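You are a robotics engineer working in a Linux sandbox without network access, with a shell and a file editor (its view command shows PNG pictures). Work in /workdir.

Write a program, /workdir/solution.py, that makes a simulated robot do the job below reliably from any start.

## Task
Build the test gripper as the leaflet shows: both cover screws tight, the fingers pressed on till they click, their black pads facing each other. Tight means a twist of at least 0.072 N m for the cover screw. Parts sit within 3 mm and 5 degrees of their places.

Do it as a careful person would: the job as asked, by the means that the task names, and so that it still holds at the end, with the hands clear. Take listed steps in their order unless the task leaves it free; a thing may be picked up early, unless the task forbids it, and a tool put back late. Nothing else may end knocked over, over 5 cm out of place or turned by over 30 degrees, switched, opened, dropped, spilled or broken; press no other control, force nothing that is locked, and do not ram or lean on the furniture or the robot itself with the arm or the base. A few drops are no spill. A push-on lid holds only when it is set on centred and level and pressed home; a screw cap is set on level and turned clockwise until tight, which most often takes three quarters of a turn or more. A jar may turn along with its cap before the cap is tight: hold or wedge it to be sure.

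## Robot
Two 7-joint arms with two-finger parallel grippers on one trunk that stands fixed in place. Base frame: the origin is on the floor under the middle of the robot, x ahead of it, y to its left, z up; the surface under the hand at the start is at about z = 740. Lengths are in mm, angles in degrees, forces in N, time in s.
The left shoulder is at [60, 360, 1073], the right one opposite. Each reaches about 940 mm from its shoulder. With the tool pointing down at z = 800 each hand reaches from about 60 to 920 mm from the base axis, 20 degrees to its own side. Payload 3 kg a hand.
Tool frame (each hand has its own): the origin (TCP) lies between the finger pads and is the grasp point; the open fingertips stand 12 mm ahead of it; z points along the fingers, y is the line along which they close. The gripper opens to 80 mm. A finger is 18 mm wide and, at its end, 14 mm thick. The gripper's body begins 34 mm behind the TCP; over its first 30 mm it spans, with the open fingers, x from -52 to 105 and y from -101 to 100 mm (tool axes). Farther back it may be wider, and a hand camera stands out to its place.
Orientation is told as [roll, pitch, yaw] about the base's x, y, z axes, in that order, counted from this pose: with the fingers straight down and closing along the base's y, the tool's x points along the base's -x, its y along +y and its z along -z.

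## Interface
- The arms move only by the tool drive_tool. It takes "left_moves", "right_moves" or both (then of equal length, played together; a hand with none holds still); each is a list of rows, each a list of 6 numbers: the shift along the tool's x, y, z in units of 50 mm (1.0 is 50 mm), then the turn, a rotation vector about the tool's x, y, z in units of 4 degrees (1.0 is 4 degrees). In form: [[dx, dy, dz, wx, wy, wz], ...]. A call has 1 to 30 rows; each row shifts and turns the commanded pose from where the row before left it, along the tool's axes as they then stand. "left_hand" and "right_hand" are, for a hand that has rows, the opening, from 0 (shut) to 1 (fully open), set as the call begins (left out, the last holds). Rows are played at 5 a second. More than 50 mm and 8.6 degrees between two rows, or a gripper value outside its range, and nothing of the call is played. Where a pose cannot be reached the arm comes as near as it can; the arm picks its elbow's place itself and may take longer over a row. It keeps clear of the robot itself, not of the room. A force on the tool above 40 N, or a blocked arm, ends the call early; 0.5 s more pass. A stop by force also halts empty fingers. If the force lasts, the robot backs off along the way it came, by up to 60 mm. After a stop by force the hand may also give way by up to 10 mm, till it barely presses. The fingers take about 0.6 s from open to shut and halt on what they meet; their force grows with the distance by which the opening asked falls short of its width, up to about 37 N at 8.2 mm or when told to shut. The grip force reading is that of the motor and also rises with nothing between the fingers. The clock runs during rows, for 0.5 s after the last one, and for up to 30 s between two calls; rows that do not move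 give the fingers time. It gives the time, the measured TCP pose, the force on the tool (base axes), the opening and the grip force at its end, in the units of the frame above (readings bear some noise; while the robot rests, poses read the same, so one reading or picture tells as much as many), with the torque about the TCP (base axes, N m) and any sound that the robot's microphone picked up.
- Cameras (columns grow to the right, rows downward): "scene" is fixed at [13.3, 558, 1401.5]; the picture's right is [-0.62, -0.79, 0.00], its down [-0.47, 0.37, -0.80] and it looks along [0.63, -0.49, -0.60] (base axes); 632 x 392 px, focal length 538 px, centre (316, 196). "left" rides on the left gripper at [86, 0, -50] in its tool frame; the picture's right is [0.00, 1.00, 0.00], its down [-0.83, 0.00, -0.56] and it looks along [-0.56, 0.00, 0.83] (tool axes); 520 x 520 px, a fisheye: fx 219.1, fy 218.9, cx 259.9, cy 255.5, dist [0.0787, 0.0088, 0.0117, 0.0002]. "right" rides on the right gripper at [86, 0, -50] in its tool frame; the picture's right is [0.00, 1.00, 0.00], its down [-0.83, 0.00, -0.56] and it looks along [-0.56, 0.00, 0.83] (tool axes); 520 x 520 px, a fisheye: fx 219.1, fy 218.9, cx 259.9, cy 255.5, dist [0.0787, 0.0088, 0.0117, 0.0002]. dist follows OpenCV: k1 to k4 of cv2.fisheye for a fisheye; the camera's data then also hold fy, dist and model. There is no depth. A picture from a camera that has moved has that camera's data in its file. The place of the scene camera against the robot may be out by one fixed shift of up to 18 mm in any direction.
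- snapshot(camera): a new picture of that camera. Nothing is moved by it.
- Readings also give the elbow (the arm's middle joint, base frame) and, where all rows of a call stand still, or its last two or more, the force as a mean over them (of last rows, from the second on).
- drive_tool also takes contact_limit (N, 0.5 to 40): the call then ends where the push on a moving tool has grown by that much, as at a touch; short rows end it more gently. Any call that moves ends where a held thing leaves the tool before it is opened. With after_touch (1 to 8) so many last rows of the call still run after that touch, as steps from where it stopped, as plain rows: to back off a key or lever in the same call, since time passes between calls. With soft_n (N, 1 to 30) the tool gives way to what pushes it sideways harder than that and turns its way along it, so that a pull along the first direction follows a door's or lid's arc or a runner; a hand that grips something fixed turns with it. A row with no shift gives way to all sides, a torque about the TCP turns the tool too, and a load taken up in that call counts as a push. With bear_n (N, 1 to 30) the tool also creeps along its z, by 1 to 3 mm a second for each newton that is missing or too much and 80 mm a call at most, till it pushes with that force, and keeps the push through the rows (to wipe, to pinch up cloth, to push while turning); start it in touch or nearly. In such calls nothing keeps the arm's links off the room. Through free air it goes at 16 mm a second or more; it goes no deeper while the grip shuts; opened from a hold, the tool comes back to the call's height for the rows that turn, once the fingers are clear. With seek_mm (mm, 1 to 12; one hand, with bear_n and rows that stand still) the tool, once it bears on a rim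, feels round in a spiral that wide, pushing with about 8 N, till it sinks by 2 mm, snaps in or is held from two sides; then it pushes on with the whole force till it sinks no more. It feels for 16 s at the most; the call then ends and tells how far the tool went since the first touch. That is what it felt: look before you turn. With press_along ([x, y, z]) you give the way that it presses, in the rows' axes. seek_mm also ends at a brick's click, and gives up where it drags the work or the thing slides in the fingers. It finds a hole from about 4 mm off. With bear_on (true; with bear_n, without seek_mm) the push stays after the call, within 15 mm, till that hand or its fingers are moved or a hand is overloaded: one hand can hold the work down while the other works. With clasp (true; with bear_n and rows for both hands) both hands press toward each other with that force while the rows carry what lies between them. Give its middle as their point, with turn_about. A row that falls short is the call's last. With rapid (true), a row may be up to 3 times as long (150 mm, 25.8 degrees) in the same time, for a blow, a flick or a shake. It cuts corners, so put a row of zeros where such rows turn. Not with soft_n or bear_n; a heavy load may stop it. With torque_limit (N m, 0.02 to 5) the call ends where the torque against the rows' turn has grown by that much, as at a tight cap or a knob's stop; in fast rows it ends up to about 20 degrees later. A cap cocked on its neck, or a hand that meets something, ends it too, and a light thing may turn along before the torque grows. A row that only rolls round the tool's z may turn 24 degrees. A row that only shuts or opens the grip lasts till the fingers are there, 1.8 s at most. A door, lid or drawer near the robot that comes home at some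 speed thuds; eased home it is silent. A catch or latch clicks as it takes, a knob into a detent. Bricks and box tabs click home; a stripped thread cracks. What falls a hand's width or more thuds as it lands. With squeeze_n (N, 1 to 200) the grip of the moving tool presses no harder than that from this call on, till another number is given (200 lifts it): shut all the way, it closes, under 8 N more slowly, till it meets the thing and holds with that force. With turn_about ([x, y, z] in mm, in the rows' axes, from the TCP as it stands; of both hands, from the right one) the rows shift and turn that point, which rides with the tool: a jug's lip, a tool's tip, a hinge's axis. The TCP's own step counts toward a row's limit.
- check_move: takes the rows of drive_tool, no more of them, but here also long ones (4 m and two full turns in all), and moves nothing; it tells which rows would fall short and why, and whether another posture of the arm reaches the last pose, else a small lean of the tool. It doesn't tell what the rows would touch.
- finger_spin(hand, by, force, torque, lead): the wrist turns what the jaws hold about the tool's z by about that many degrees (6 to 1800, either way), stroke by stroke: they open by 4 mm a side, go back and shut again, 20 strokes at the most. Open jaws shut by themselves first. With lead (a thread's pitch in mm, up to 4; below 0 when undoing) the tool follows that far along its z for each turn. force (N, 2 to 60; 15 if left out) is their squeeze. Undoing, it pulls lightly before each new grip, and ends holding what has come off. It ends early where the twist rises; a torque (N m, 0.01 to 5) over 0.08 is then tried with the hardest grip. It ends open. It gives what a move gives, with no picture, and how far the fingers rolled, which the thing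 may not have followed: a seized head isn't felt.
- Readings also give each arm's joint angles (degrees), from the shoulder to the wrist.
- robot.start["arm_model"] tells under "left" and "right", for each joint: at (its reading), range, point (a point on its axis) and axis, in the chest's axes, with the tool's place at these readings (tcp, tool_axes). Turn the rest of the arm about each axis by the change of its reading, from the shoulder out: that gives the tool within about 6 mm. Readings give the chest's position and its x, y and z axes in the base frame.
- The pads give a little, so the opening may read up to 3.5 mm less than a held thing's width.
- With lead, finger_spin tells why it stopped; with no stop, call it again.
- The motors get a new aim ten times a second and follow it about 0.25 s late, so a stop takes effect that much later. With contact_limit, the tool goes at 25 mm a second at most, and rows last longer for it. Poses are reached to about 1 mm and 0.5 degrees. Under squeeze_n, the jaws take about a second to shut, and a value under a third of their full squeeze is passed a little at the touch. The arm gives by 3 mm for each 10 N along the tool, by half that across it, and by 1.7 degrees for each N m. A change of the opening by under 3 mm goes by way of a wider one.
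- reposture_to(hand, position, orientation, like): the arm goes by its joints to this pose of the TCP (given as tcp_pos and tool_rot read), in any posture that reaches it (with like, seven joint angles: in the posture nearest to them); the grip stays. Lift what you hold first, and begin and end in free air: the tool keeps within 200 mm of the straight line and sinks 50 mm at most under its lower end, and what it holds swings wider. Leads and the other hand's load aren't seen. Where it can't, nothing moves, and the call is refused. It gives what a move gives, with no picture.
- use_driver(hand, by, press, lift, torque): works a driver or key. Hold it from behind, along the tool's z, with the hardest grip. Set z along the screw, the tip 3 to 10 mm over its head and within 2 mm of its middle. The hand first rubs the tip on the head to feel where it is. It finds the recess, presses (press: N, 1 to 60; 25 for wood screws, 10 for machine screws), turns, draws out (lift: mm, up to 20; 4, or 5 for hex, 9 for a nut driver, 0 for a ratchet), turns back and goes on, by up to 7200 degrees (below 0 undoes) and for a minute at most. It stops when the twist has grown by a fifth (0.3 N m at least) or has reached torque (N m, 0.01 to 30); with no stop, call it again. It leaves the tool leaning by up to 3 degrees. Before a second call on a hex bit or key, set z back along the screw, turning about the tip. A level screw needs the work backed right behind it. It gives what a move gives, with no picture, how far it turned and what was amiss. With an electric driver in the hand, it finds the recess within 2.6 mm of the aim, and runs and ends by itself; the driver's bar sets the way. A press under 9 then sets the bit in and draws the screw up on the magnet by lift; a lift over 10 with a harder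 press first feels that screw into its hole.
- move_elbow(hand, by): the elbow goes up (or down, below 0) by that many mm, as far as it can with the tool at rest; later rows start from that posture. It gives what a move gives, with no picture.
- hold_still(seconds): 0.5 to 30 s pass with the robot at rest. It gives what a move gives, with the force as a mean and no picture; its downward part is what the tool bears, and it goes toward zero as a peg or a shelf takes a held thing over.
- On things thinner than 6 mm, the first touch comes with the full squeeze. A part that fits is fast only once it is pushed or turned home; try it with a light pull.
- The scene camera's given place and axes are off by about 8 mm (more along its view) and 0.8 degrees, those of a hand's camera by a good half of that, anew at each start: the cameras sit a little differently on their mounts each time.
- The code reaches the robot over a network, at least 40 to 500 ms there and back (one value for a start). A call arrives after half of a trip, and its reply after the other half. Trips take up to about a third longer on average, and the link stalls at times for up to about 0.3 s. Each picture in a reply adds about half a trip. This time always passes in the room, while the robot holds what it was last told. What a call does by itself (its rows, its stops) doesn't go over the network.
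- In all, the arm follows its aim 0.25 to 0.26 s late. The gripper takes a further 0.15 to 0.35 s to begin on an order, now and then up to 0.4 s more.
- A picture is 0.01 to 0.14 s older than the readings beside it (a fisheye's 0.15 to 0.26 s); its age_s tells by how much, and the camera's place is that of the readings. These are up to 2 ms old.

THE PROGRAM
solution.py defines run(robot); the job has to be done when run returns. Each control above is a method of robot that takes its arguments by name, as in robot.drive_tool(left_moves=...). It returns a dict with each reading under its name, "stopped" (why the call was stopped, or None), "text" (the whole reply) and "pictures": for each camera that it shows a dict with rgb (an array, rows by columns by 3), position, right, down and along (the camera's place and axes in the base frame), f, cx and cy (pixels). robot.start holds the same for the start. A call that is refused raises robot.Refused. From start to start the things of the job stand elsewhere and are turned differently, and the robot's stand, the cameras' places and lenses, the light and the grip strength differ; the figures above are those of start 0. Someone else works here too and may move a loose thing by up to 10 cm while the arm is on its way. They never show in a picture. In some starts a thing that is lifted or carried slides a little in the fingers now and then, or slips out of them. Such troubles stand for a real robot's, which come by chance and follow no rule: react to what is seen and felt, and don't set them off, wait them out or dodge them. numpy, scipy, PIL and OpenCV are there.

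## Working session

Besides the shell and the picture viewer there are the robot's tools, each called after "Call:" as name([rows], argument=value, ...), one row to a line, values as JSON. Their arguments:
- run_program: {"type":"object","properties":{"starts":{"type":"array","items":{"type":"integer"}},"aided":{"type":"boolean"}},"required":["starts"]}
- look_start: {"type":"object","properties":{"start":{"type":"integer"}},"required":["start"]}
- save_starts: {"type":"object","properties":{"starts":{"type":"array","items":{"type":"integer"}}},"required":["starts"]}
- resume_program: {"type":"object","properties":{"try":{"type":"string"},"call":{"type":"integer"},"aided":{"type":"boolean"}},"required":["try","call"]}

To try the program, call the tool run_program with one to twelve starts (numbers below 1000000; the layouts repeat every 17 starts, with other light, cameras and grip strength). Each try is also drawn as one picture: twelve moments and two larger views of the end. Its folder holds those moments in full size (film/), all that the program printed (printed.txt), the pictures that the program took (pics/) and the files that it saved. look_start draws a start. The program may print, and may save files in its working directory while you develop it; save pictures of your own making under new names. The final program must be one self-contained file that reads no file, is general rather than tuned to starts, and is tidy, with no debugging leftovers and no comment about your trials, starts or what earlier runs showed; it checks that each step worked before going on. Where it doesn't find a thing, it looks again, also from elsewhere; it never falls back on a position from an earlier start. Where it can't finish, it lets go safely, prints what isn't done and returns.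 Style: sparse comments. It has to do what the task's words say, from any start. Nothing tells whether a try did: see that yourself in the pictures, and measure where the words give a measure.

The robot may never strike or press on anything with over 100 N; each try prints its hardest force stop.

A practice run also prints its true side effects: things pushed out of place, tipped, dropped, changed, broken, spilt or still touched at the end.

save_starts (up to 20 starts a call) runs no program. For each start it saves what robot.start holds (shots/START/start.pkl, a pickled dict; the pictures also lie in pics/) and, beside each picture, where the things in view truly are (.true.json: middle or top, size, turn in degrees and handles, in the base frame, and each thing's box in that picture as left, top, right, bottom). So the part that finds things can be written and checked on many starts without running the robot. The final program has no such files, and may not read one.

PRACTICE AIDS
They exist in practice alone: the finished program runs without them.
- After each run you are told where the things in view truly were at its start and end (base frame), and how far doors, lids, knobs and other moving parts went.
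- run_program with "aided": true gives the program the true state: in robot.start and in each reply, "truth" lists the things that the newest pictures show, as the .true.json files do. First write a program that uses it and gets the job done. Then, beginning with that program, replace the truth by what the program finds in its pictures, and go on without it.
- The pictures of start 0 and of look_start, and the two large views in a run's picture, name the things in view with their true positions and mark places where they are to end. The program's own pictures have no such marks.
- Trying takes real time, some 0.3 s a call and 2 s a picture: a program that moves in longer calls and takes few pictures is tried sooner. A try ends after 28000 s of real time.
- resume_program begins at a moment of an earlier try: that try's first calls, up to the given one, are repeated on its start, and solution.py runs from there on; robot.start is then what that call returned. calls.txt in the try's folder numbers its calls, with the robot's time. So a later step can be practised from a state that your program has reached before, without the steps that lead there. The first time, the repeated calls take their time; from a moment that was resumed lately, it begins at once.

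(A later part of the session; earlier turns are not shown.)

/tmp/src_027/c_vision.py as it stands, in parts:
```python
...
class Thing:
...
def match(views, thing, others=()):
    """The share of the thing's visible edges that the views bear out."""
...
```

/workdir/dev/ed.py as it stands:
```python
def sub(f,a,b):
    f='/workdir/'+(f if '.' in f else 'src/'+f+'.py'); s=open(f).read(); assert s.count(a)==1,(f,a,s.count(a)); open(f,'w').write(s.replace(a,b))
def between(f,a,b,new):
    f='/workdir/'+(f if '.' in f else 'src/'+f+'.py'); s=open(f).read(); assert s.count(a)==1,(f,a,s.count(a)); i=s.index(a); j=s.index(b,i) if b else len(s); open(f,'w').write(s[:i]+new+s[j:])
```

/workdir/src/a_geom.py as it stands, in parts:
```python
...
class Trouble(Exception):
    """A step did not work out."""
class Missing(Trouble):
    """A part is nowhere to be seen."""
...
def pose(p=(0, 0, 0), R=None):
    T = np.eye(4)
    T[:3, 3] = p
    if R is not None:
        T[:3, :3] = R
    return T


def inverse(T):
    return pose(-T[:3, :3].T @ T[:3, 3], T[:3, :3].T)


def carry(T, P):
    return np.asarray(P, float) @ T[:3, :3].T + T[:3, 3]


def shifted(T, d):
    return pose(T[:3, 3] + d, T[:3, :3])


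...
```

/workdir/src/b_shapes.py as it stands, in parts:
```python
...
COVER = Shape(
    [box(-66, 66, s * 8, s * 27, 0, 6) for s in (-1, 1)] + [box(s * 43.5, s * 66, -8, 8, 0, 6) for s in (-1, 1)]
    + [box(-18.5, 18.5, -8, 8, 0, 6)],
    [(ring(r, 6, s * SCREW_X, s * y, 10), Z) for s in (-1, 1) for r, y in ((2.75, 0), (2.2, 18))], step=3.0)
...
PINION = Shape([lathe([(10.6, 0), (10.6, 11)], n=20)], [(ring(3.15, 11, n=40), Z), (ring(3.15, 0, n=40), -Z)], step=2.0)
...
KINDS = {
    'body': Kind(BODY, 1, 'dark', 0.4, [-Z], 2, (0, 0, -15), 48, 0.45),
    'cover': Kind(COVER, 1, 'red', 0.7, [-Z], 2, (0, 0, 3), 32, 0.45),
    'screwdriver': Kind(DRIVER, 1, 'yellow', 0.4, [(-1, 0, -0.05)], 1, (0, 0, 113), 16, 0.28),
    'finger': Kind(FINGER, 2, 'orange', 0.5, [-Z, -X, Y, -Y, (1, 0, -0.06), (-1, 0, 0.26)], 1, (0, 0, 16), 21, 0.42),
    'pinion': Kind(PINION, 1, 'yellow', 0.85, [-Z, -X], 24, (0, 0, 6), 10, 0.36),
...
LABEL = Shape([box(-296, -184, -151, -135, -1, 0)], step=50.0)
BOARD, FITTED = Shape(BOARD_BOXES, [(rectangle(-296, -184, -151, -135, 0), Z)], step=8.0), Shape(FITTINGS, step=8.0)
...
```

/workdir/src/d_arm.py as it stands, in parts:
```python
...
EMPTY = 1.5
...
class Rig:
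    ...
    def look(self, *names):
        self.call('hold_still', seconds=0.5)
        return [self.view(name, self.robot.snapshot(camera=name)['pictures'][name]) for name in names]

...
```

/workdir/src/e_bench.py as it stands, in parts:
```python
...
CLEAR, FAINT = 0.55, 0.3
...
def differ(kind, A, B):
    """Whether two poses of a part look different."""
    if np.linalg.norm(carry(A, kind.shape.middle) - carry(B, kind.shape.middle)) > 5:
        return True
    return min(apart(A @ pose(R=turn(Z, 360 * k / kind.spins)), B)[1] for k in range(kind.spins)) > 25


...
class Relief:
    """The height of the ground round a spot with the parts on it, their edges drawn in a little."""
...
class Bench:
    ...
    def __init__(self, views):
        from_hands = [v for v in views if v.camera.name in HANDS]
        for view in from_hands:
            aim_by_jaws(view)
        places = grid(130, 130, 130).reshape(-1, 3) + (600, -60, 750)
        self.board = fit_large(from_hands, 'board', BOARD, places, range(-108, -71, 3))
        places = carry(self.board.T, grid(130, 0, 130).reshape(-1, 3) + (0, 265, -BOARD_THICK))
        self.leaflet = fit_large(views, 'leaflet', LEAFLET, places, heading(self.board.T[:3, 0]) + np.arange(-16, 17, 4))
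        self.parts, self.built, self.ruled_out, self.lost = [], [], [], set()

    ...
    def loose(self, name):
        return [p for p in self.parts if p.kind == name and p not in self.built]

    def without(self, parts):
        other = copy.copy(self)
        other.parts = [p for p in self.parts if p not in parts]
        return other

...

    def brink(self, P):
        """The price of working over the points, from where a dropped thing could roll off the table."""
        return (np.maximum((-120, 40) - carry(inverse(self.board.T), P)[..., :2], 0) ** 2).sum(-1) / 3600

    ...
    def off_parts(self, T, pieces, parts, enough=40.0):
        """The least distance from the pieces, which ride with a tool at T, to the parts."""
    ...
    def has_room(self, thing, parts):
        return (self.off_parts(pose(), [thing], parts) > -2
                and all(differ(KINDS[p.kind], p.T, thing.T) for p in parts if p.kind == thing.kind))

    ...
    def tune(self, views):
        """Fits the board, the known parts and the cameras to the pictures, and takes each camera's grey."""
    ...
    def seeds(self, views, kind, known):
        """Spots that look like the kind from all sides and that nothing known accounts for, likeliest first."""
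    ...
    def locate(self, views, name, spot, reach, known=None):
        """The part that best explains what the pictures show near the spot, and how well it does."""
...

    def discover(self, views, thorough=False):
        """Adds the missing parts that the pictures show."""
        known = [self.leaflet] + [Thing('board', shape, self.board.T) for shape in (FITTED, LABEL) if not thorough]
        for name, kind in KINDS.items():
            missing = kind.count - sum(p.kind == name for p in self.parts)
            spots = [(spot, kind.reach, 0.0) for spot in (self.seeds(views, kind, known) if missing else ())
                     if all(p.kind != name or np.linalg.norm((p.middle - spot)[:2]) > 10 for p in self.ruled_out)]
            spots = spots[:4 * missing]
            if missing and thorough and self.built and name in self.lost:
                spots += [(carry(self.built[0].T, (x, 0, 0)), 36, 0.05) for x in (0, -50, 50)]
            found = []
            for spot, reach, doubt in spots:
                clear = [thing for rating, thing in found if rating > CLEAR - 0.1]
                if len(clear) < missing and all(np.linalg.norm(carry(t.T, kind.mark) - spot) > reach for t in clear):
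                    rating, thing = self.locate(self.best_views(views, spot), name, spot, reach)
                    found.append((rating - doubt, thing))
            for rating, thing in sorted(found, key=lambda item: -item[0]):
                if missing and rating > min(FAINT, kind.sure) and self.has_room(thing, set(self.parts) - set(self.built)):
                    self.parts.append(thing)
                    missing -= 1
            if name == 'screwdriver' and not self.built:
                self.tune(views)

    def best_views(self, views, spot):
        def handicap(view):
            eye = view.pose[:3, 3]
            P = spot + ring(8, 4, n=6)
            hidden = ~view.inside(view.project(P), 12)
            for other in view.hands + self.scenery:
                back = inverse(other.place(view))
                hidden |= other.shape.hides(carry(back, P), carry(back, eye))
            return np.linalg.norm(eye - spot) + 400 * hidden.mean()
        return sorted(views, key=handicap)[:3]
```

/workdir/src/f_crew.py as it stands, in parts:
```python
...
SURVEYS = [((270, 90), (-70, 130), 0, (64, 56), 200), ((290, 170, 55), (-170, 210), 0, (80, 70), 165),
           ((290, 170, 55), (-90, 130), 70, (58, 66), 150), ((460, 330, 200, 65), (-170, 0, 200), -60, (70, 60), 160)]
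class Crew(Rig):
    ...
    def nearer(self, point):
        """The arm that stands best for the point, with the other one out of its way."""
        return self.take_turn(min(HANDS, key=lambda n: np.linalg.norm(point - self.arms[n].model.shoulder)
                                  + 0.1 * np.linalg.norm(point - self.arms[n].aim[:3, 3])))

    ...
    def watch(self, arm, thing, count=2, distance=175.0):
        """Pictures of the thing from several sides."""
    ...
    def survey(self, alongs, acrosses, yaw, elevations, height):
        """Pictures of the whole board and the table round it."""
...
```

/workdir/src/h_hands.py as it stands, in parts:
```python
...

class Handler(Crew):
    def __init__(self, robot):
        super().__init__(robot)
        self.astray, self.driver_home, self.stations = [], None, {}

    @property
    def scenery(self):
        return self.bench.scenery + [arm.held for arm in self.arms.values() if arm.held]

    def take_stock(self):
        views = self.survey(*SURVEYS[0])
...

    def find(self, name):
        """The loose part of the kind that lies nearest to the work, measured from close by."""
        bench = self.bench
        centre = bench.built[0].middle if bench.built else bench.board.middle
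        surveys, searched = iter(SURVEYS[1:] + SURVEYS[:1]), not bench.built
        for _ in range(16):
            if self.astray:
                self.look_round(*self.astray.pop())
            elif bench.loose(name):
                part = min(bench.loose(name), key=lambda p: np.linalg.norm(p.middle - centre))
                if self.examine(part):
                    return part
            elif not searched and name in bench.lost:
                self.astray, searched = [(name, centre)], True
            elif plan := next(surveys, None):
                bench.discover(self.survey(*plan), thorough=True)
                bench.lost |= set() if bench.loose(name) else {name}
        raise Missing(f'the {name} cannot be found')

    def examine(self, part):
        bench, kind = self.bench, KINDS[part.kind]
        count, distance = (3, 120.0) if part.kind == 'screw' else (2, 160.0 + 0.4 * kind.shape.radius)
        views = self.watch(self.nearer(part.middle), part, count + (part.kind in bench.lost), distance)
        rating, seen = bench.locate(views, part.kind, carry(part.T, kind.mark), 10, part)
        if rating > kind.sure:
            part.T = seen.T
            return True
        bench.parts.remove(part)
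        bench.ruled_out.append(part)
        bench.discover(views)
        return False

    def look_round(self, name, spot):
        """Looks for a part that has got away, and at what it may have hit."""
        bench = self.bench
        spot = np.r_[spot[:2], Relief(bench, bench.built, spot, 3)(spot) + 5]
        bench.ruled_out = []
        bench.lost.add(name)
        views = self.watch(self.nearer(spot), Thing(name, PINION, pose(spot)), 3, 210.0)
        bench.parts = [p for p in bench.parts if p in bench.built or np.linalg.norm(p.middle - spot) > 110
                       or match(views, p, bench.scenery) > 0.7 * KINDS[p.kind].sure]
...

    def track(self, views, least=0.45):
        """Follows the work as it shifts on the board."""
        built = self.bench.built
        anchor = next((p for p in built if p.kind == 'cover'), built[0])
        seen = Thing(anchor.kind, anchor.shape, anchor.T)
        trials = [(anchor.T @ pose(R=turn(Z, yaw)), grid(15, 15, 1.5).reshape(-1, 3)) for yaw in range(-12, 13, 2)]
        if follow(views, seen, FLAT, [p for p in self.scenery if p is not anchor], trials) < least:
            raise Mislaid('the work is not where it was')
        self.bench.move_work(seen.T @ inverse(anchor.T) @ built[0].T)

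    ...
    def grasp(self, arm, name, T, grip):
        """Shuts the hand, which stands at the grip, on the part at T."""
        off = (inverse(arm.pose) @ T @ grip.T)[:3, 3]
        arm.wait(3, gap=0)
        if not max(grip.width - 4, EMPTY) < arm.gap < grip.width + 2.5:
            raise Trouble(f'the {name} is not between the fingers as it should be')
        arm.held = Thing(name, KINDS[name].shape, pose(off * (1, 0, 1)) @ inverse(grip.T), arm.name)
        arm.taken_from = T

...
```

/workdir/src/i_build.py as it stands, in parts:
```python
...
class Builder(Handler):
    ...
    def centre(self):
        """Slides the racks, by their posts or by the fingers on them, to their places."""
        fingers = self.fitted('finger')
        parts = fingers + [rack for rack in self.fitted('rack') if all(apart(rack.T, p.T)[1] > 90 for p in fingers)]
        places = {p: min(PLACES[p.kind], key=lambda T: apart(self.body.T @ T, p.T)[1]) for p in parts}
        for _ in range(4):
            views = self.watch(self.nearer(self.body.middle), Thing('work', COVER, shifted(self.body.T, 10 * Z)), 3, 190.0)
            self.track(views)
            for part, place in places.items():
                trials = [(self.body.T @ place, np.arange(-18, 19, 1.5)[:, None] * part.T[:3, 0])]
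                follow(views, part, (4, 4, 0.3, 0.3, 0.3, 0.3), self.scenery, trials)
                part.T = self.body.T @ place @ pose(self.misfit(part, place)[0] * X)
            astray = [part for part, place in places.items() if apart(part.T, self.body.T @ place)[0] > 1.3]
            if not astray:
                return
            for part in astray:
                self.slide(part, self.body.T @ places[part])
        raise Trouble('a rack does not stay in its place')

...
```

View /tmp/s.png

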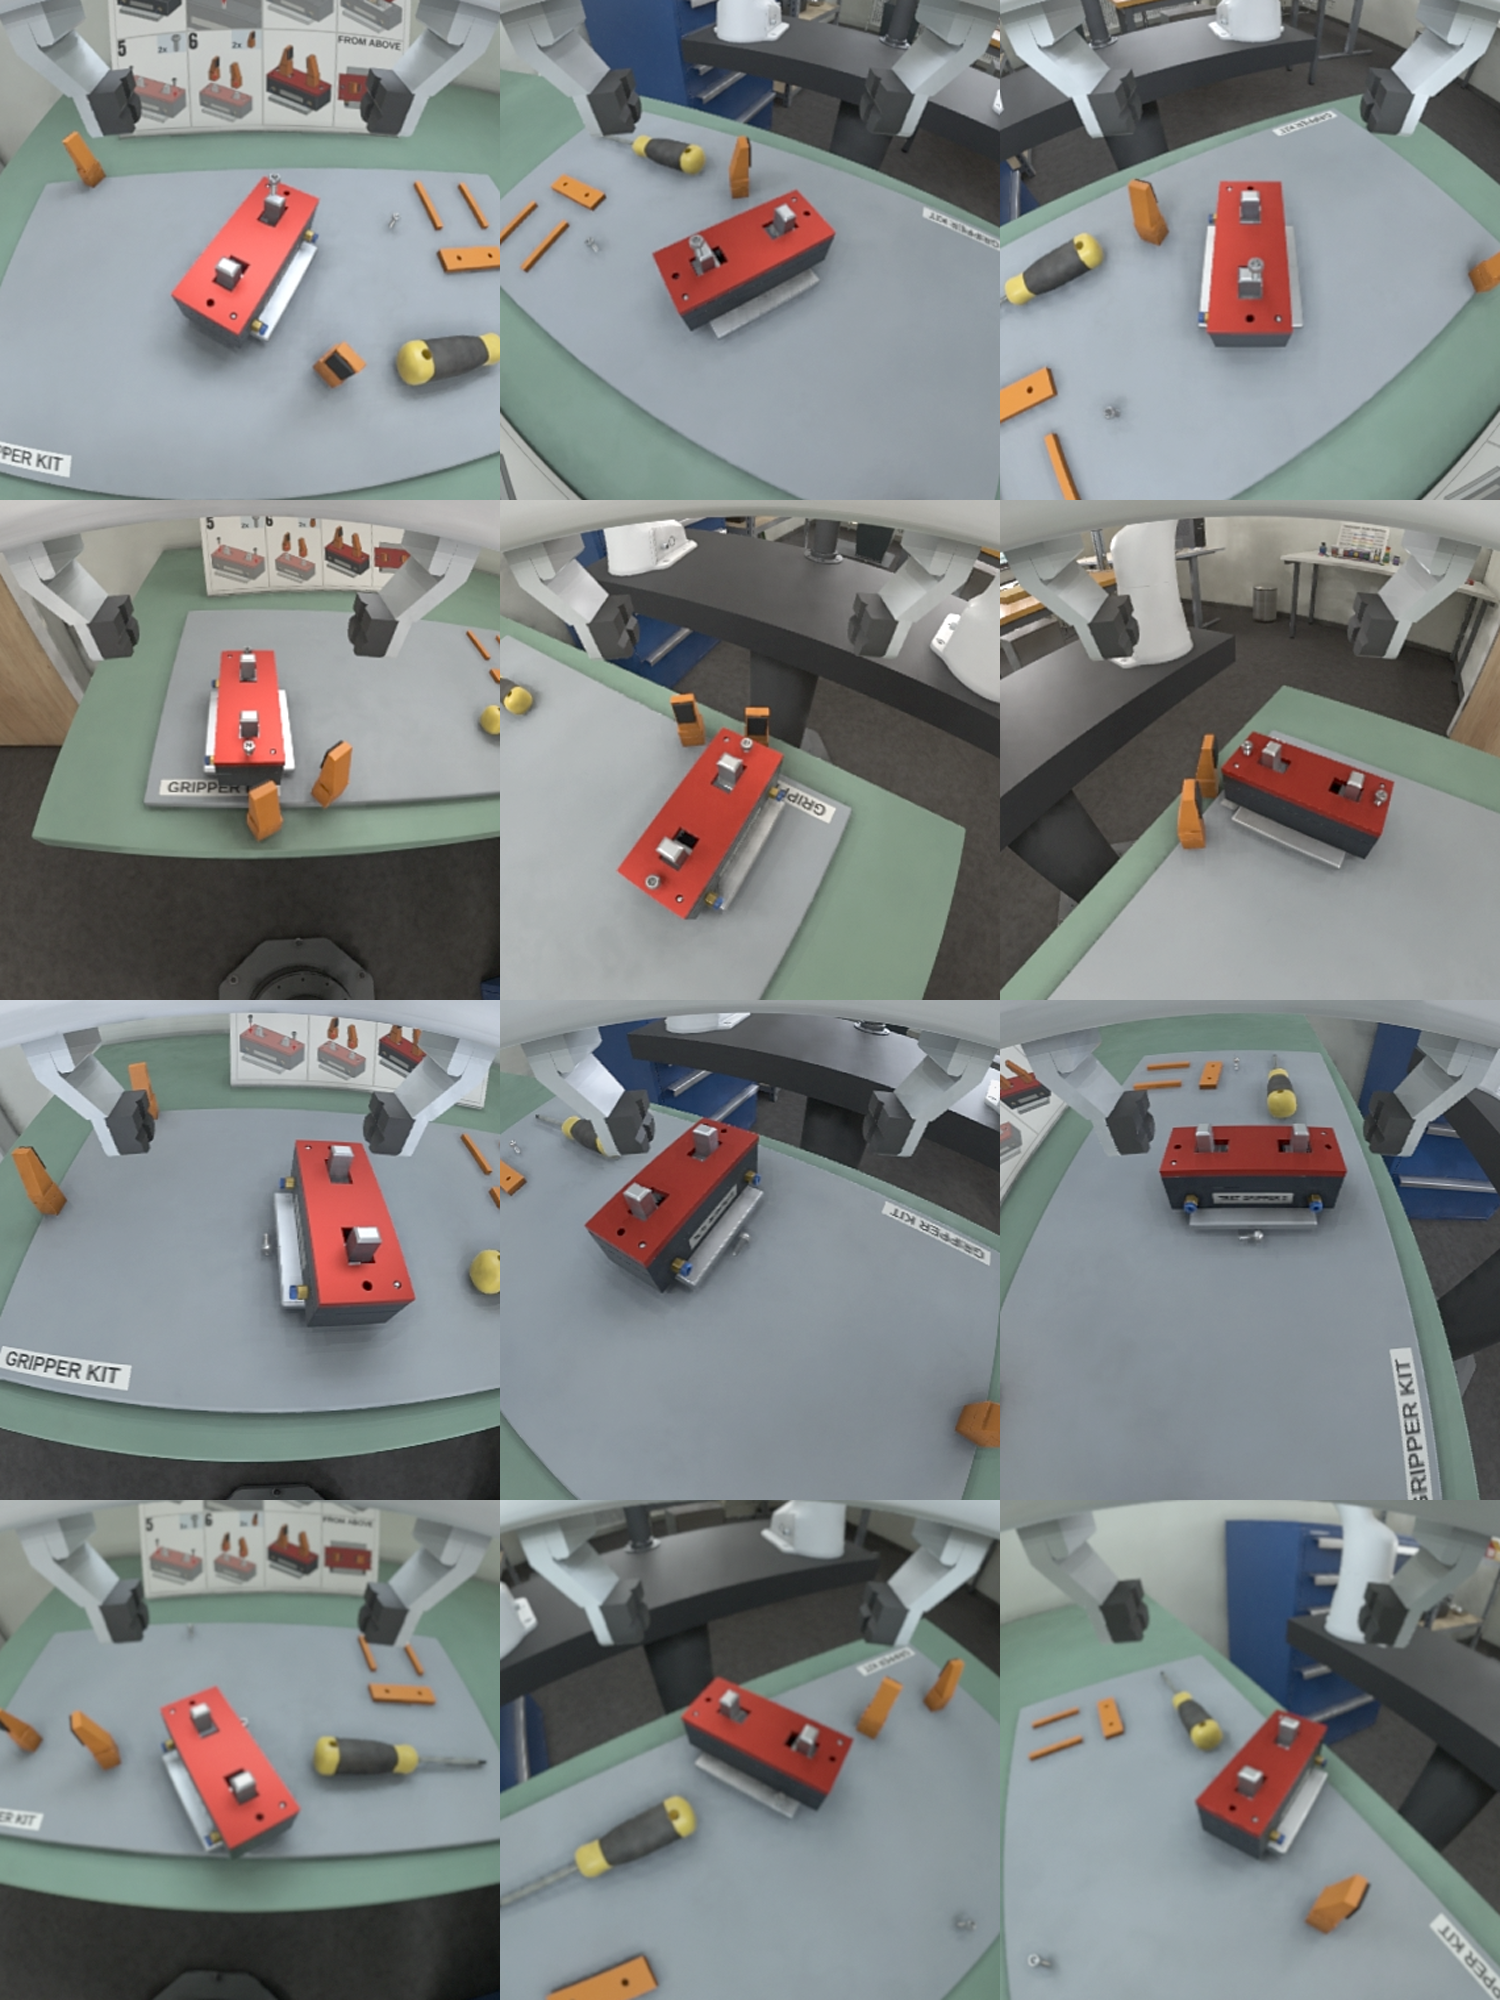

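```bash
cd /workdir/runs; for d in 0[12]* 03*; do if [ -f $d/log.txt ]; then grep -H -i -E "left the (tool|finger)|slipped|leaves|lost" $d/log.txt | grep -v PRINT | cut -c1-260 | head -4; fi; done | head -70; grep -H -i -E "slip|left" 032*/printed.txt | head
```

```text
024_start12/log.txt: 279  489     ! drive_ ['stopped in row 2 (right hand): the held thing left the tool; the commanded pose is now the measured one'] [ 674.7 -248.2  844.9] F [-0.7  0.7 -0.4]
024_start12/log.txt: 279  489   TROUBLE in insert the right arm did not get there: stopped in row 2 (right hand): the held thing left the tool; the commanded pose is now the measured one
024_start12/log.txt: 827 1365       TROUBLE in set_down the screw has slipped out
025_start3/log.txt:  96  153     ! drive_ ['row 7 (left hand): the held thing left the tool; the commanded pose is now the measured one'] [530.3   0.4 845.5] F [ 1.4  0.7 -1.7]
025_start3/log.txt:  96  153   TROUBLE in insert the left arm did not get there: stopped in row 7 (left hand): the held thing left the tool; the commanded pose is now the measured one
026_start1/log.txt: 533  968     ! drive_ ['row 15 (right hand): the held thing left the tool; the commanded pose is now the measured one'] [ 511.2 -163.   966.4] F [ 1.   0.4 -1.4]
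026_start1/log.txt: 533  968   TROUBLE in hand_over the right arm did not get there: stopped in row 15 (right hand): the held thing left the tool; the commanded pose is now the measured one
027_start31/log.txt: 100  204     ! drive_ ['heard: thud', 'row 17 (left hand): the held thing left the tool; the commanded pose is now the measured one'] [505.7  39.6 852. ] F [-0.2 -1.   0.5]
027_start31/log.txt: 100  204   TROUBLE in insert the left arm did not get there: stopped in row 17 (left hand): the held thing left the tool; the commanded pose is now the measured one
028_start1/log.txt: 548 1173       ! drive_ ['row 13 (left hand): the held thing left the tool; the commanded pose is now the measured one'] [ 518.6 -129.4 1026. ] F [ 1.4 -1.1 -0.6]
028_start1/log.txt: 548 1173     TROUBLE in hand_over the left arm did not get there: stopped in row 13 (left hand): the held thing left the tool; the commanded pose is now the measured one
028_start21/log.txt: 183  300     ! drive_ ['row 3 (right hand): the held thing left the tool; the commanded pose is now the measured one'] [772.9 -21.  838.2] F [-0.1  0.6  1.3]
028_start21/log.txt: 183  300   TROUBLE in insert the right arm did not get there: stopped in row 3 (right hand): the held thing left the tool; the commanded pose is now the measured one
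028_start21/log.txt: 285  461     ! drive_ ['row 8 (right hand): the held thing left the tool; the commanded pose is now the measured one'] [608.5  56.5 864.8] F [-0.9  2.6 -0.5]
028_start21/log.txt: 285  461   TROUBLE in insert the right arm did not get there: stopped in row 8 (right hand): the held thing left the tool; the commanded pose is now the measured one
028_start30/log.txt: 365  576     ! drive_ ['row 14 (right hand): the held thing left the tool; the commanded pose is now the measured one'] [486.8 -91.8 958.6] F [ 0.9 -1.1 -1.2]
028_start30/log.txt: 365  576   TROUBLE in hand_over the right arm did not get there: stopped in row 14 (right hand): the held thing left the tool; the commanded pose is now the measured one
028_start30/log.txt: 398  632     ! drive_ ['row 1 (right hand): the held thing left the tool; the commanded pose is now the measured one'] [461.4  -9.4 848.9] F [-0.2 -1.2  0.3]
028_start30/log.txt: 398  632   TROUBLE in hand_over the right arm did not get there: stopped in row 1 (right hand): the held thing left the tool; the commanded pose is now the measured one
028_start31/log.txt: 612 1435     ! drive_ ['heard: thud', 'row 8 (left hand): the held thing left the tool; the commanded pose is now the measured one'] [ 542.  -151.1 1013.6] F [ 1.1 -0.2 -1.3]
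028_start31/log.txt: 612 1435   TROUBLE in drive the left arm did not get there: stopped in row 8 (left hand): the held thing left the tool; the commanded pose is now the measured one
028_start31/log.txt: 935 2161     ! drive_ ['heard: thud', 'row 16 (left hand): the held thing left the tool; the commanded pose is now the measured one'] [500.4  39.6 930.4] F [ 0.3 -0.8 -0.7]
028_start31/log.txt: 935 2161   TROUBLE in insert the left arm did not get there: stopped in row 16 (left hand): the held thing left the tool; the commanded pose is now the measured one
031_start41/log.txt:  47   89       ! drive_ ['row 1 (right hand): the held thing left the tool; the commanded pose is now the measured one'] [470.  -71.4 808.3] F [-0.8 -0.5  0. ]
031_start41/log.txt:  47   89     TROUBLE in set_down the right arm did not get there: stopped in row 1 (right hand): the held thing left the tool; the commanded pose is now the measured one
031_start44/log.txt:  47   98     ! drive_ ['row 3 (right hand): the held thing left the tool; the commanded pose is now the measured one'] [ 519.1  579.2 1043.8] F [ 0.5 -0.3 -0.5]
031_start44/log.txt:  47   98   TROUBLE in recover the left arm did not get there: stopped in row 3 (right hand): the held thing left the tool; the commanded pose is now the measured one
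031_start45/log.txt:  52   83       ! drive_ ['row 3 (left hand): the held thing left the tool; the commanded pose is now the measured one'] [489.1  -1.5 828.7] F [-0.1  0.7  2.4]
031_start45/log.txt:  52   83     TROUBLE in set_down the left arm did not get there: stopped in row 3 (left hand): the held thing left the tool; the commanded pose is now the measured one
031_start49/log.txt:  47   70       ! drive_ ['row 3 (right hand): the held thing left the tool; the commanded pose is now the measured one'] [782.2 -16.4 879.4] F [-0.4 -0.1 -0.6]
031_start49/log.txt: 144  236     ! drive_ ['heard: thud', 'row 3 (right hand): the held thing left the tool; the commanded pose is now the measured one'] [ 680.3 -165.5  859.3] F [ 0.6  2.2 -0.1]
031_start49/log.txt: 178  282     ! drive_ ['row 3 (right hand): the held thing left the tool; the commanded pose is now the measured one'] [ 677.7 -209.6  809.8] F [0.1 0.7 0.9]
031_start49/log.txt: 178  282   TROUBLE in insert the right arm did not get there: stopped in row 3 (right hand): the held thing left the tool; the commanded pose is now the measured one
031_start50/log.txt: 364  666     ! drive_ ['row 3 (right hand): the held thing left the tool; the commanded pose is now the measured one'] [ 689.7 -230.2  847. ] F [ 0.  -0.4  1.2]
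033_start57/log.txt: 142  214     ! drive_ ['row 3 (left hand): the held thing left the tool; the commanded pose is now the measured one'] [585.5 113.5 846.5] F [-1.  -0.8 -0.1]
033_start57/log.txt: 230  348     ! drive_ ['row 1 (right hand): the held thing left the tool; the commanded pose is now the measured one'] [ 831.8 -107.4  881.1] F [-1.3 -1.2 -0.4]
033_start59/log.txt:  42   70       ! drive_ ['row 16 (right hand): the held thing left the tool; the commanded pose is now the measured one'] [537.3  -2.6 808.8] F [ 0.4 -0.1 -0.6]
033_start59/log.txt:  42   70     TROUBLE in set_down the right arm did not get there: stopped in row 16 (right hand): the held thing left the tool; the commanded pose is now the measured one
033_start66/log.txt:  48   78       ! drive_ ['heard: thud', 'row 10 (right hand): the held thing left the tool; the commanded pose is now the measured one'] [737.6  13.5 890.4] F [-0.5 -0.5  0.3]
033_start66/log.txt:  48   78     TROUBLE in set_down the right arm did not get there: stopped in row 10 (right hand): the held thing left the tool; the commanded pose is now the measured one
032_start109/printed.txt:the screwdriver has slipped out; trying again
032_start111/printed.txt:the right arm did not get there: stopped in row 2 (right hand): the held thing left the tool; the commanded pose is now the measured one; trying again
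```

```bash
cd /workdir/runs; cat > /tmp/g.py <<'E'
import re,glob,collections,numpy as np
R=collections.defaultdict(list)
for f in sorted(glob.glob('02[89]*/log.txt')+glob.glob('03*/log.txt')):
    for l in open(f):
        m=re.search(r'locate (\w+) ([\d.]+) \[(.*?)\] yaw (\S+) tilt (\S+) err \[(.*?)\] true yaw \S+ tilt (\S+)',l)
        if m:
            e=np.linalg.norm([float(x) for x in m[6].split()]); R[m[1],'real' if e<4 else 'ghost' if e>9 else 'off', 'up' if float(m[5])<8 else 'lying'].append(float(m[2]))
for k in sorted(R): print(k,len(R[k]),' '.join('%.2f'%x for x in sorted(R[k])[::max(1,len(R[k])//40)]))
E
python /tmp/g.py
```

```text
('body', 'real', 'lying') 1 0.72
('body', 'real', 'up') 26 0.67 0.68 0.69 0.69 0.69 0.69 0.70 0.72 0.72 0.72 0.73 0.74 0.74 0.74 0.75 0.75 0.75 0.76 0.77 0.77 0.78 0.78 0.79 0.79 0.80 0.80
('cover', 'real', 'lying') 1 0.74
('cover', 'real', 'up') 22 0.72 0.72 0.72 0.72 0.73 0.76 0.77 0.77 0.77 0.77 0.78 0.78 0.79 0.80 0.81 0.81 0.81 0.81 0.83 0.83 0.87 0.87
('finger', 'real', 'lying') 3 0.62 0.69 0.73
('finger', 'real', 'up') 21 0.65 0.66 0.67 0.68 0.68 0.69 0.69 0.69 0.70 0.70 0.70 0.70 0.71 0.71 0.71 0.71 0.72 0.73 0.73 0.74 0.77
('pinion', 'ghost', 'lying') 9 0.06 0.19 0.20 0.21 0.23 0.24 0.29 0.29 0.30
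('pinion', 'ghost', 'up') 8 0.01 0.03 0.14 0.14 0.15 0.16 0.16 0.18
('pinion', 'off', 'lying') 6 0.38 0.39 0.41 0.41 0.41 0.42
('pinion', 'off', 'up') 1 0.43
('pinion', 'real', 'lying') 8 0.41 0.42 0.45 0.49 0.51 0.70 0.75 0.79
('pinion', 'real', 'up') 57 0.65 0.67 0.69 0.69 0.70 0.71 0.71 0.71 0.71 0.72 0.72 0.73 0.73 0.73 0.74 0.74 0.75 0.75 0.75 0.75 0.75 0.75 0.75 0.76 0.76 0.77 0.77 0.77 0.78 0.78 0.78 0.78 0.78 0.78 0.78 0.78 0.79 0.79 0.79 0.80 0.80 0.80 0.81 0.81 0.81 0.81 0.81 0.82 0.82 0.82 0.82 0.83 0.84 0.84 0.84 0.85 0.85
('rack', 'ghost', 'lying') 6 0.09 0.24 0.29 0.30 0.34 0.38
('rack', 'ghost', 'up') 2 0.22 0.33
('rack', 'off', 'lying') 1 0.39
('rack', 'real', 'lying') 54 0.50 0.53 0.53 0.53 0.54 0.54 0.54 0.56 0.56 0.56 0.57 0.57 0.57 0.58 0.58 0.58 0.58 0.59 0.60 0.60 0.60 0.60 0.60 0.60 0.60 0.61 0.61 0.61 0.61 0.61 0.61 0.62 0.62 0.62 0.62 0.62 0.62 0.62 0.63 0.63 0.63 0.63 0.63 0.64 0.64 0.64 0.64 0.65 0.66 0.66 0.68 0.68 0.70 0.71
('rack', 'real', 'up') 60 0.56 0.58 0.59 0.59 0.60 0.61 0.61 0.61 0.61 0.61 0.62 0.62 0.62 0.62 0.62 0.63 0.63 0.63 0.63 0.64 0.64 0.64 0.64 0.64 0.64 0.64 0.64 0.65 0.65 0.65 0.65 0.65 0.65 0.65 0.65 0.65 0.65 0.66 0.66 0.66 0.66 0.66 0.67 0.67 0.67 0.67 0.67 0.68 0.68 0.68 0.68 0.69 0.69 0.70 0.71 0.71 0.72 0.72 0.72 0.73
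('screw', 'ghost', 'lying') 37 0.15 0.18 0.18 0.27 0.28 0.29 0.29 0.30 0.30 0.30 0.31 0.31 0.31 0.31 0.32 0.32 0.34 0.34 0.34 0.35 0.35 0.35 0.35 0.35 0.36 0.36 0.37 0.38 0.38 0.38 0.38 0.39 0.40 0.40 0.45 0.49 0.50
('screw', 'ghost', 'up') 2 0.00 0.28
('screw', 'real', 'lying') 50 0.29 0.29 0.32 0.34 0.35 0.36 0.37 0.39 0.40 0.41 0.42 0.43 0.43 0.45 0.45 0.45 0.46 0.46 0.47 0.47 0.47 0.47 0.47 0.47 0.48 0.48 0.48 0.48 0.48 0.48 0.49 0.49 0.49 0.49 0.49 0.49 0.50 0.50 0.50 0.51 0.51 0.51 0.51 0.52 0.52 0.52 0.55 0.58 0.59 0.60
('screw', 'real', 'up') 39 0.31 0.32 0.33 0.33 0.41 0.42 0.42 0.43 0.43 0.44 0.44 0.44 0.45 0.45 0.46 0.46 0.46 0.48 0.48 0.49 0.49 0.49 0.49 0.50 0.51 0.52 0.52 0.53 0.53 0.54 0.55 0.55 0.57 0.57 0.58 0.59 0.62 0.62 0.66
('screwdriver', 'ghost', 'lying') 1 0.07
('screwdriver', 'off', 'lying') 6 0.46 0.47 0.47 0.48 0.48 0.50
('screwdriver', 'real', 'lying') 47 0.37 0.39 0.39 0.39 0.40 0.40 0.40 0.40 0.41 0.41 0.41 0.42 0.42 0.42 0.42 0.42 0.42 0.42 0.43 0.43 0.43 0.44 0.44 0.44 0.44 0.44 0.44 0.44 0.45 0.45 0.45 0.45 0.45 0.45 0.45 0.45 0.46 0.46 0.46 0.47 0.47 0.47 0.48 0.48 0.48 0.48 0.49
```

```bash
cd /workdir/dev; cp -r ../src /workdir/dev/src_v032; cat > /tmp/e.py <<'E'
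from ed import *
sub('e_bench',"self.parts, self.built, self.ruled_out, self.lost = [], [], [], set()",
    "self.parts, self.built, self.ruled_out, self.missed, self.lost = [], [], [], [], set()")
sub('e_bench','''    def without(self, parts):''','''    def missing(self, name):
        return KINDS[name].count - sum(p.kind == name for p in self.parts)

    def without(self, parts):''')
between('e_bench','    def discover(self, views, thorough=False):','    def best_views','''    def on_print(self, thing):
        """Whether a steel part lies on the board's label, whose letters are easily taken for one."""
        return KINDS[thing.kind].colour == 'steel' and LABEL.distance(carry(inverse(self.board.T), thing.middle) * (1, 1, 0)) < 8

    def misses(self, thing):
        """How often the fingers have found no such part there."""
        return sum(p.kind == thing.kind and np.linalg.norm(p.middle - thing.middle) < 15 for p in self.missed)

    def leads(self, views, name, thorough, hints=()):
        """What looks like the missing parts of the kind, likeliest first; hints are further spots to try."""
        kind, missing = KINDS[name], self.missing(name)
        known = [self.leaflet] + [Thing('board', shape, self.board.T) for shape in (FITTED, LABEL) if not thorough]
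        ruled_out = [p for p in self.ruled_out if p.kind == name]
        spots = [(spot, kind.reach) for spot in self.seeds(views, kind, known)
                 if all(np.linalg.norm((p.middle - spot)[:2]) > 10 for p in ruled_out)]
        found = []
        for spot, reach in spots[:4 * missing] + [(spot, 32) for spot in hints]:
            clear = [thing for rating, thing in found if rating > CLEAR - 0.1 * (name not in self.lost)]
            if len(clear) < missing and all(np.linalg.norm(carry(t.T, kind.mark) - spot) > reach for t in clear):
                rating, thing = self.locate(self.best_views(views, spot), name, spot, reach)
                if thing and all(differ(kind, p.T, thing.T) for p in ruled_out):
                    found.append((rating - 0.12 * self.on_print(thing) - 0.1 * self.misses(thing), thing))
        things = []
        for rating, thing in sorted(found, key=lambda item: -item[0]):
            if rating > min(FAINT, kind.sure) and self.has_room(thing, things):
                things.append(thing)
        return things

    def discover(self, views, thorough=False):
        """Adds the missing parts that the pictures show, other than of kinds that have got away."""
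        for name in KINDS:
            if self.missing(name) and name not in self.lost:
                self.parts += self.leads(views, name, thorough)[:self.missing(name)]
            if name == 'screwdriver' and not self.built:
                self.tune(views)

''')
between('h_hands','    def find(self, name):','    def track(','''    def find(self, name):
        """The loose part of the kind that lies nearest to the work, measured from close by."""
        bench = self.bench
        centre = bench.built[0].middle if bench.built else bench.board.middle
        surveys, searched = SURVEYS[1:] + SURVEYS[:1], not bench.built
        for _ in range(20):
            maybes = [p for p in self.maybes if p.kind == name]
            if self.astray:
                self.look_round(*self.astray.pop())
                searched = True
            elif bench.loose(name):
                part = min(bench.loose(name), key=lambda p: np.linalg.norm(p.middle - centre))
                if self.examine(part):
                    return part
            elif not searched and name in bench.lost:
                self.search_work(name)
                searched = True
            elif maybes and len(surveys) < len(SURVEYS):
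                bench.parts.append(max(maybes, key=self.maybes.get))
                del self.maybes[bench.parts[-1]]
            elif surveys:
                self.follow_up(name, self.survey(*surveys.pop(0)))
                bench.lost |= set() if bench.loose(name) else {name}
        raise Missing(f'the {name} cannot be found')

    def examine(self, part, wary=False):
        """Measures the part from close by, or strikes it off; if wary, it also sets a doubtful one aside."""
        bench, kind = self.bench, KINDS[part.kind]
        count, distance = (3, 120.0) if part.kind == 'screw' else (2, 160.0 + 0.4 * kind.shape.radius)
        views = self.watch(self.nearer(part.middle), part, count + (part.kind in bench.lost), distance)
        rating, seen = bench.locate(views, part.kind, carry(part.T, kind.mark), 10, part)
        rating -= 0.1 * bench.misses(part)
        if rating > kind.sure:
            part.T = seen.T
            rating -= 0.12 * bench.on_print(part) + 0.15 * (part.kind == 'screw')
            if rating > kind.sure or not wary:
                return True
            self.maybes[part] = rating
        bench.parts.remove(part)
        bench.ruled_out.append(part)
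        bench.discover(views)
        return False

    def follow_up(self, name, views, hints=()):
        """Adds the missing parts that the pictures show; one that has got away only after a close look."""
        bench = self.bench
        bench.discover(views, thorough=True)
        for lead in bench.leads(views, name, True, hints)[:3] if name in bench.lost and bench.missing(name) else ():
            if bench.missing(name) and bench.has_room(lead, bench.loose(name)):
                bench.parts.append(lead)
                self.examine(lead, wary=True)

    def look_round(self, name, spot):
        """Looks for a part that has got away, and at what it may have hit."""
        bench = self.bench
        spot = bench.above(spot)
        bench.ruled_out, self.maybes = [], {}
        bench.lost.add(name)
        views = self.watch(self.nearer(spot), Thing(name, PINION, pose(spot)), 3, 210.0)
        bench.parts = [p for p in bench.parts if p in bench.built or np.linalg.norm(p.middle - spot) > 110
                       or match(views, p, bench.scenery) > 0.7 * KINDS[p.kind].sure]
        if bench.built and bench.off_parts(pose(spot), [Thing(name, PINION, pose())], bench.built) < 35:
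            self.track(views, FAINT)
        self.follow_up(name, views, [spot])
        if bench.built and bench.missing(name):
            self.search_work(name)

    def view_work(self, count):
        body = self.bench.built[0]
        return self.watch(self.nearer(body.middle), Thing('work', COVER, shifted(body.T, 10 * Z)), count, 190.0)

    def search_work(self, name):
        views = self.view_work(6)
        self.track(views, FAINT)
        self.follow_up(name, views, [self.bench.above(spot) for spot in carry(self.bench.built[0].T, NOOKS)])

''')
sub('h_hands',"self.astray, self.driver_home, self.stations = [], None, {}","self.astray, self.maybes, self.driver_home, self.stations = [], {}, None, {}")
sub('h_hands','''

class Handler(Crew):''','''
# Where on and round the work a part may come to lie, in the body's frame.
NOOKS = [(x, y, 0) for y in (0, -50, 50) for x in (0, -52, 52)] + [(-92, 0, 0), (92, 0, 0)]


class Handler(Crew):''')
sub('h_hands','''            raise Trouble(f'the {name} is not between the fingers as it should be')''','''            self.bench.missed += [Thing(name, KINDS[name].shape, T)] * (arm.gap < EMPTY)
            raise Trouble(f'the {name} is not between the fingers as it should be')''')
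sub('e_bench','''    def brink(self, P):''','''    def above(self, spot):
        """The point just over the ground or the work at the spot."""
        return np.r_[spot[:2], Relief(self, self.built, spot, 3)(spot) + 5]

    def brink(self, P):''')
sub('i_build',"views = self.watch(self.nearer(self.body.middle), Thing('work', COVER, shifted(self.body.T, 10 * Z)), 3, 190.0)","views = self.view_work(3)")
E
PYTHONPATH=.:$PYTHONPATH python /tmp/e.py; cat t_find.py; grep -n "step 8\|===== 8" ../runs/033_start{57,59,63,65}/log.txt
```

```text
from tools import *
def compare(p,truth):
    c=carry(p.T,p.shape.middle)+(p.T[:3,2]*2.7 if p.kind=='body' else 0); k='driver' if p.kind=='screwdriver' else p.kind
    t=min((t for t in truth if KIND[t['name']]==k),key=lambda t:np.linalg.norm(c-t['centre']))
    sp=KINDS[p.kind].spins; dy=(heading(p.T[:3,0])-t['yaw']+180/sp)%(360/sp)-180/sp if sp<9 else 0
    if k=='driver': dy=(heading(-p.T[:3,2])-t['yaw']+180)%360-180
    tilt=angle(p.T[:3,2],Z); return c-t['centre'],dy,tilt,t['tilt']
if __name__=='__main__':
  for i in map(int,sys.argv[1:]):
    d=data(i); t0=time.time(); b=Bench(d['start']); vs=d['survey']; b.tune(vs); t1=time.time(); b.discover(vs)
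    bt=[t for t in d['truth'] if 'board' in t['name']][0]
    print('== %d'%i,'board',(b.board.T[:3,3]-bt['centre']-[0,0,1]).round(1),'n',len(b.parts),'t %.1f %.1f'%(t1-t0,time.time()-t1))
    for p in b.parts:
        e,dy,tilt,tt=compare(p,d['truth'])
        if np.linalg.norm(e)>3.5 or (abs(dy)>6 and tt<45) or (abs(tilt-tt)>6 and p.kind!='screwdriver'): print('    ',p.kind,carry(p.T,p.shape.middle).round(),'err',e.round(1),'dyaw %.0f tilt %.0f true %s'%(dy,tilt,tt))
    keep(f'/tmp/bench{i}',(b,[v.camera.error for v in d['start']],[v.camera.grey for v in d['start']]))
../runs/033_start57/log.txt:97: 368  564 ===== 8 put the first screw in cpu 38 wall 614
../runs/033_start59/log.txt:135: 517  887 ===== 8 put the first screw in cpu 208 wall 1148
../runs/033_start63/log.txt:102: 389  716 ===== 8 put the first screw in cpu 504 wall 1290
../runs/033_start65/log.txt:142: 528  993 ===== 8 put the first screw in cpu 254 wall 1274
```

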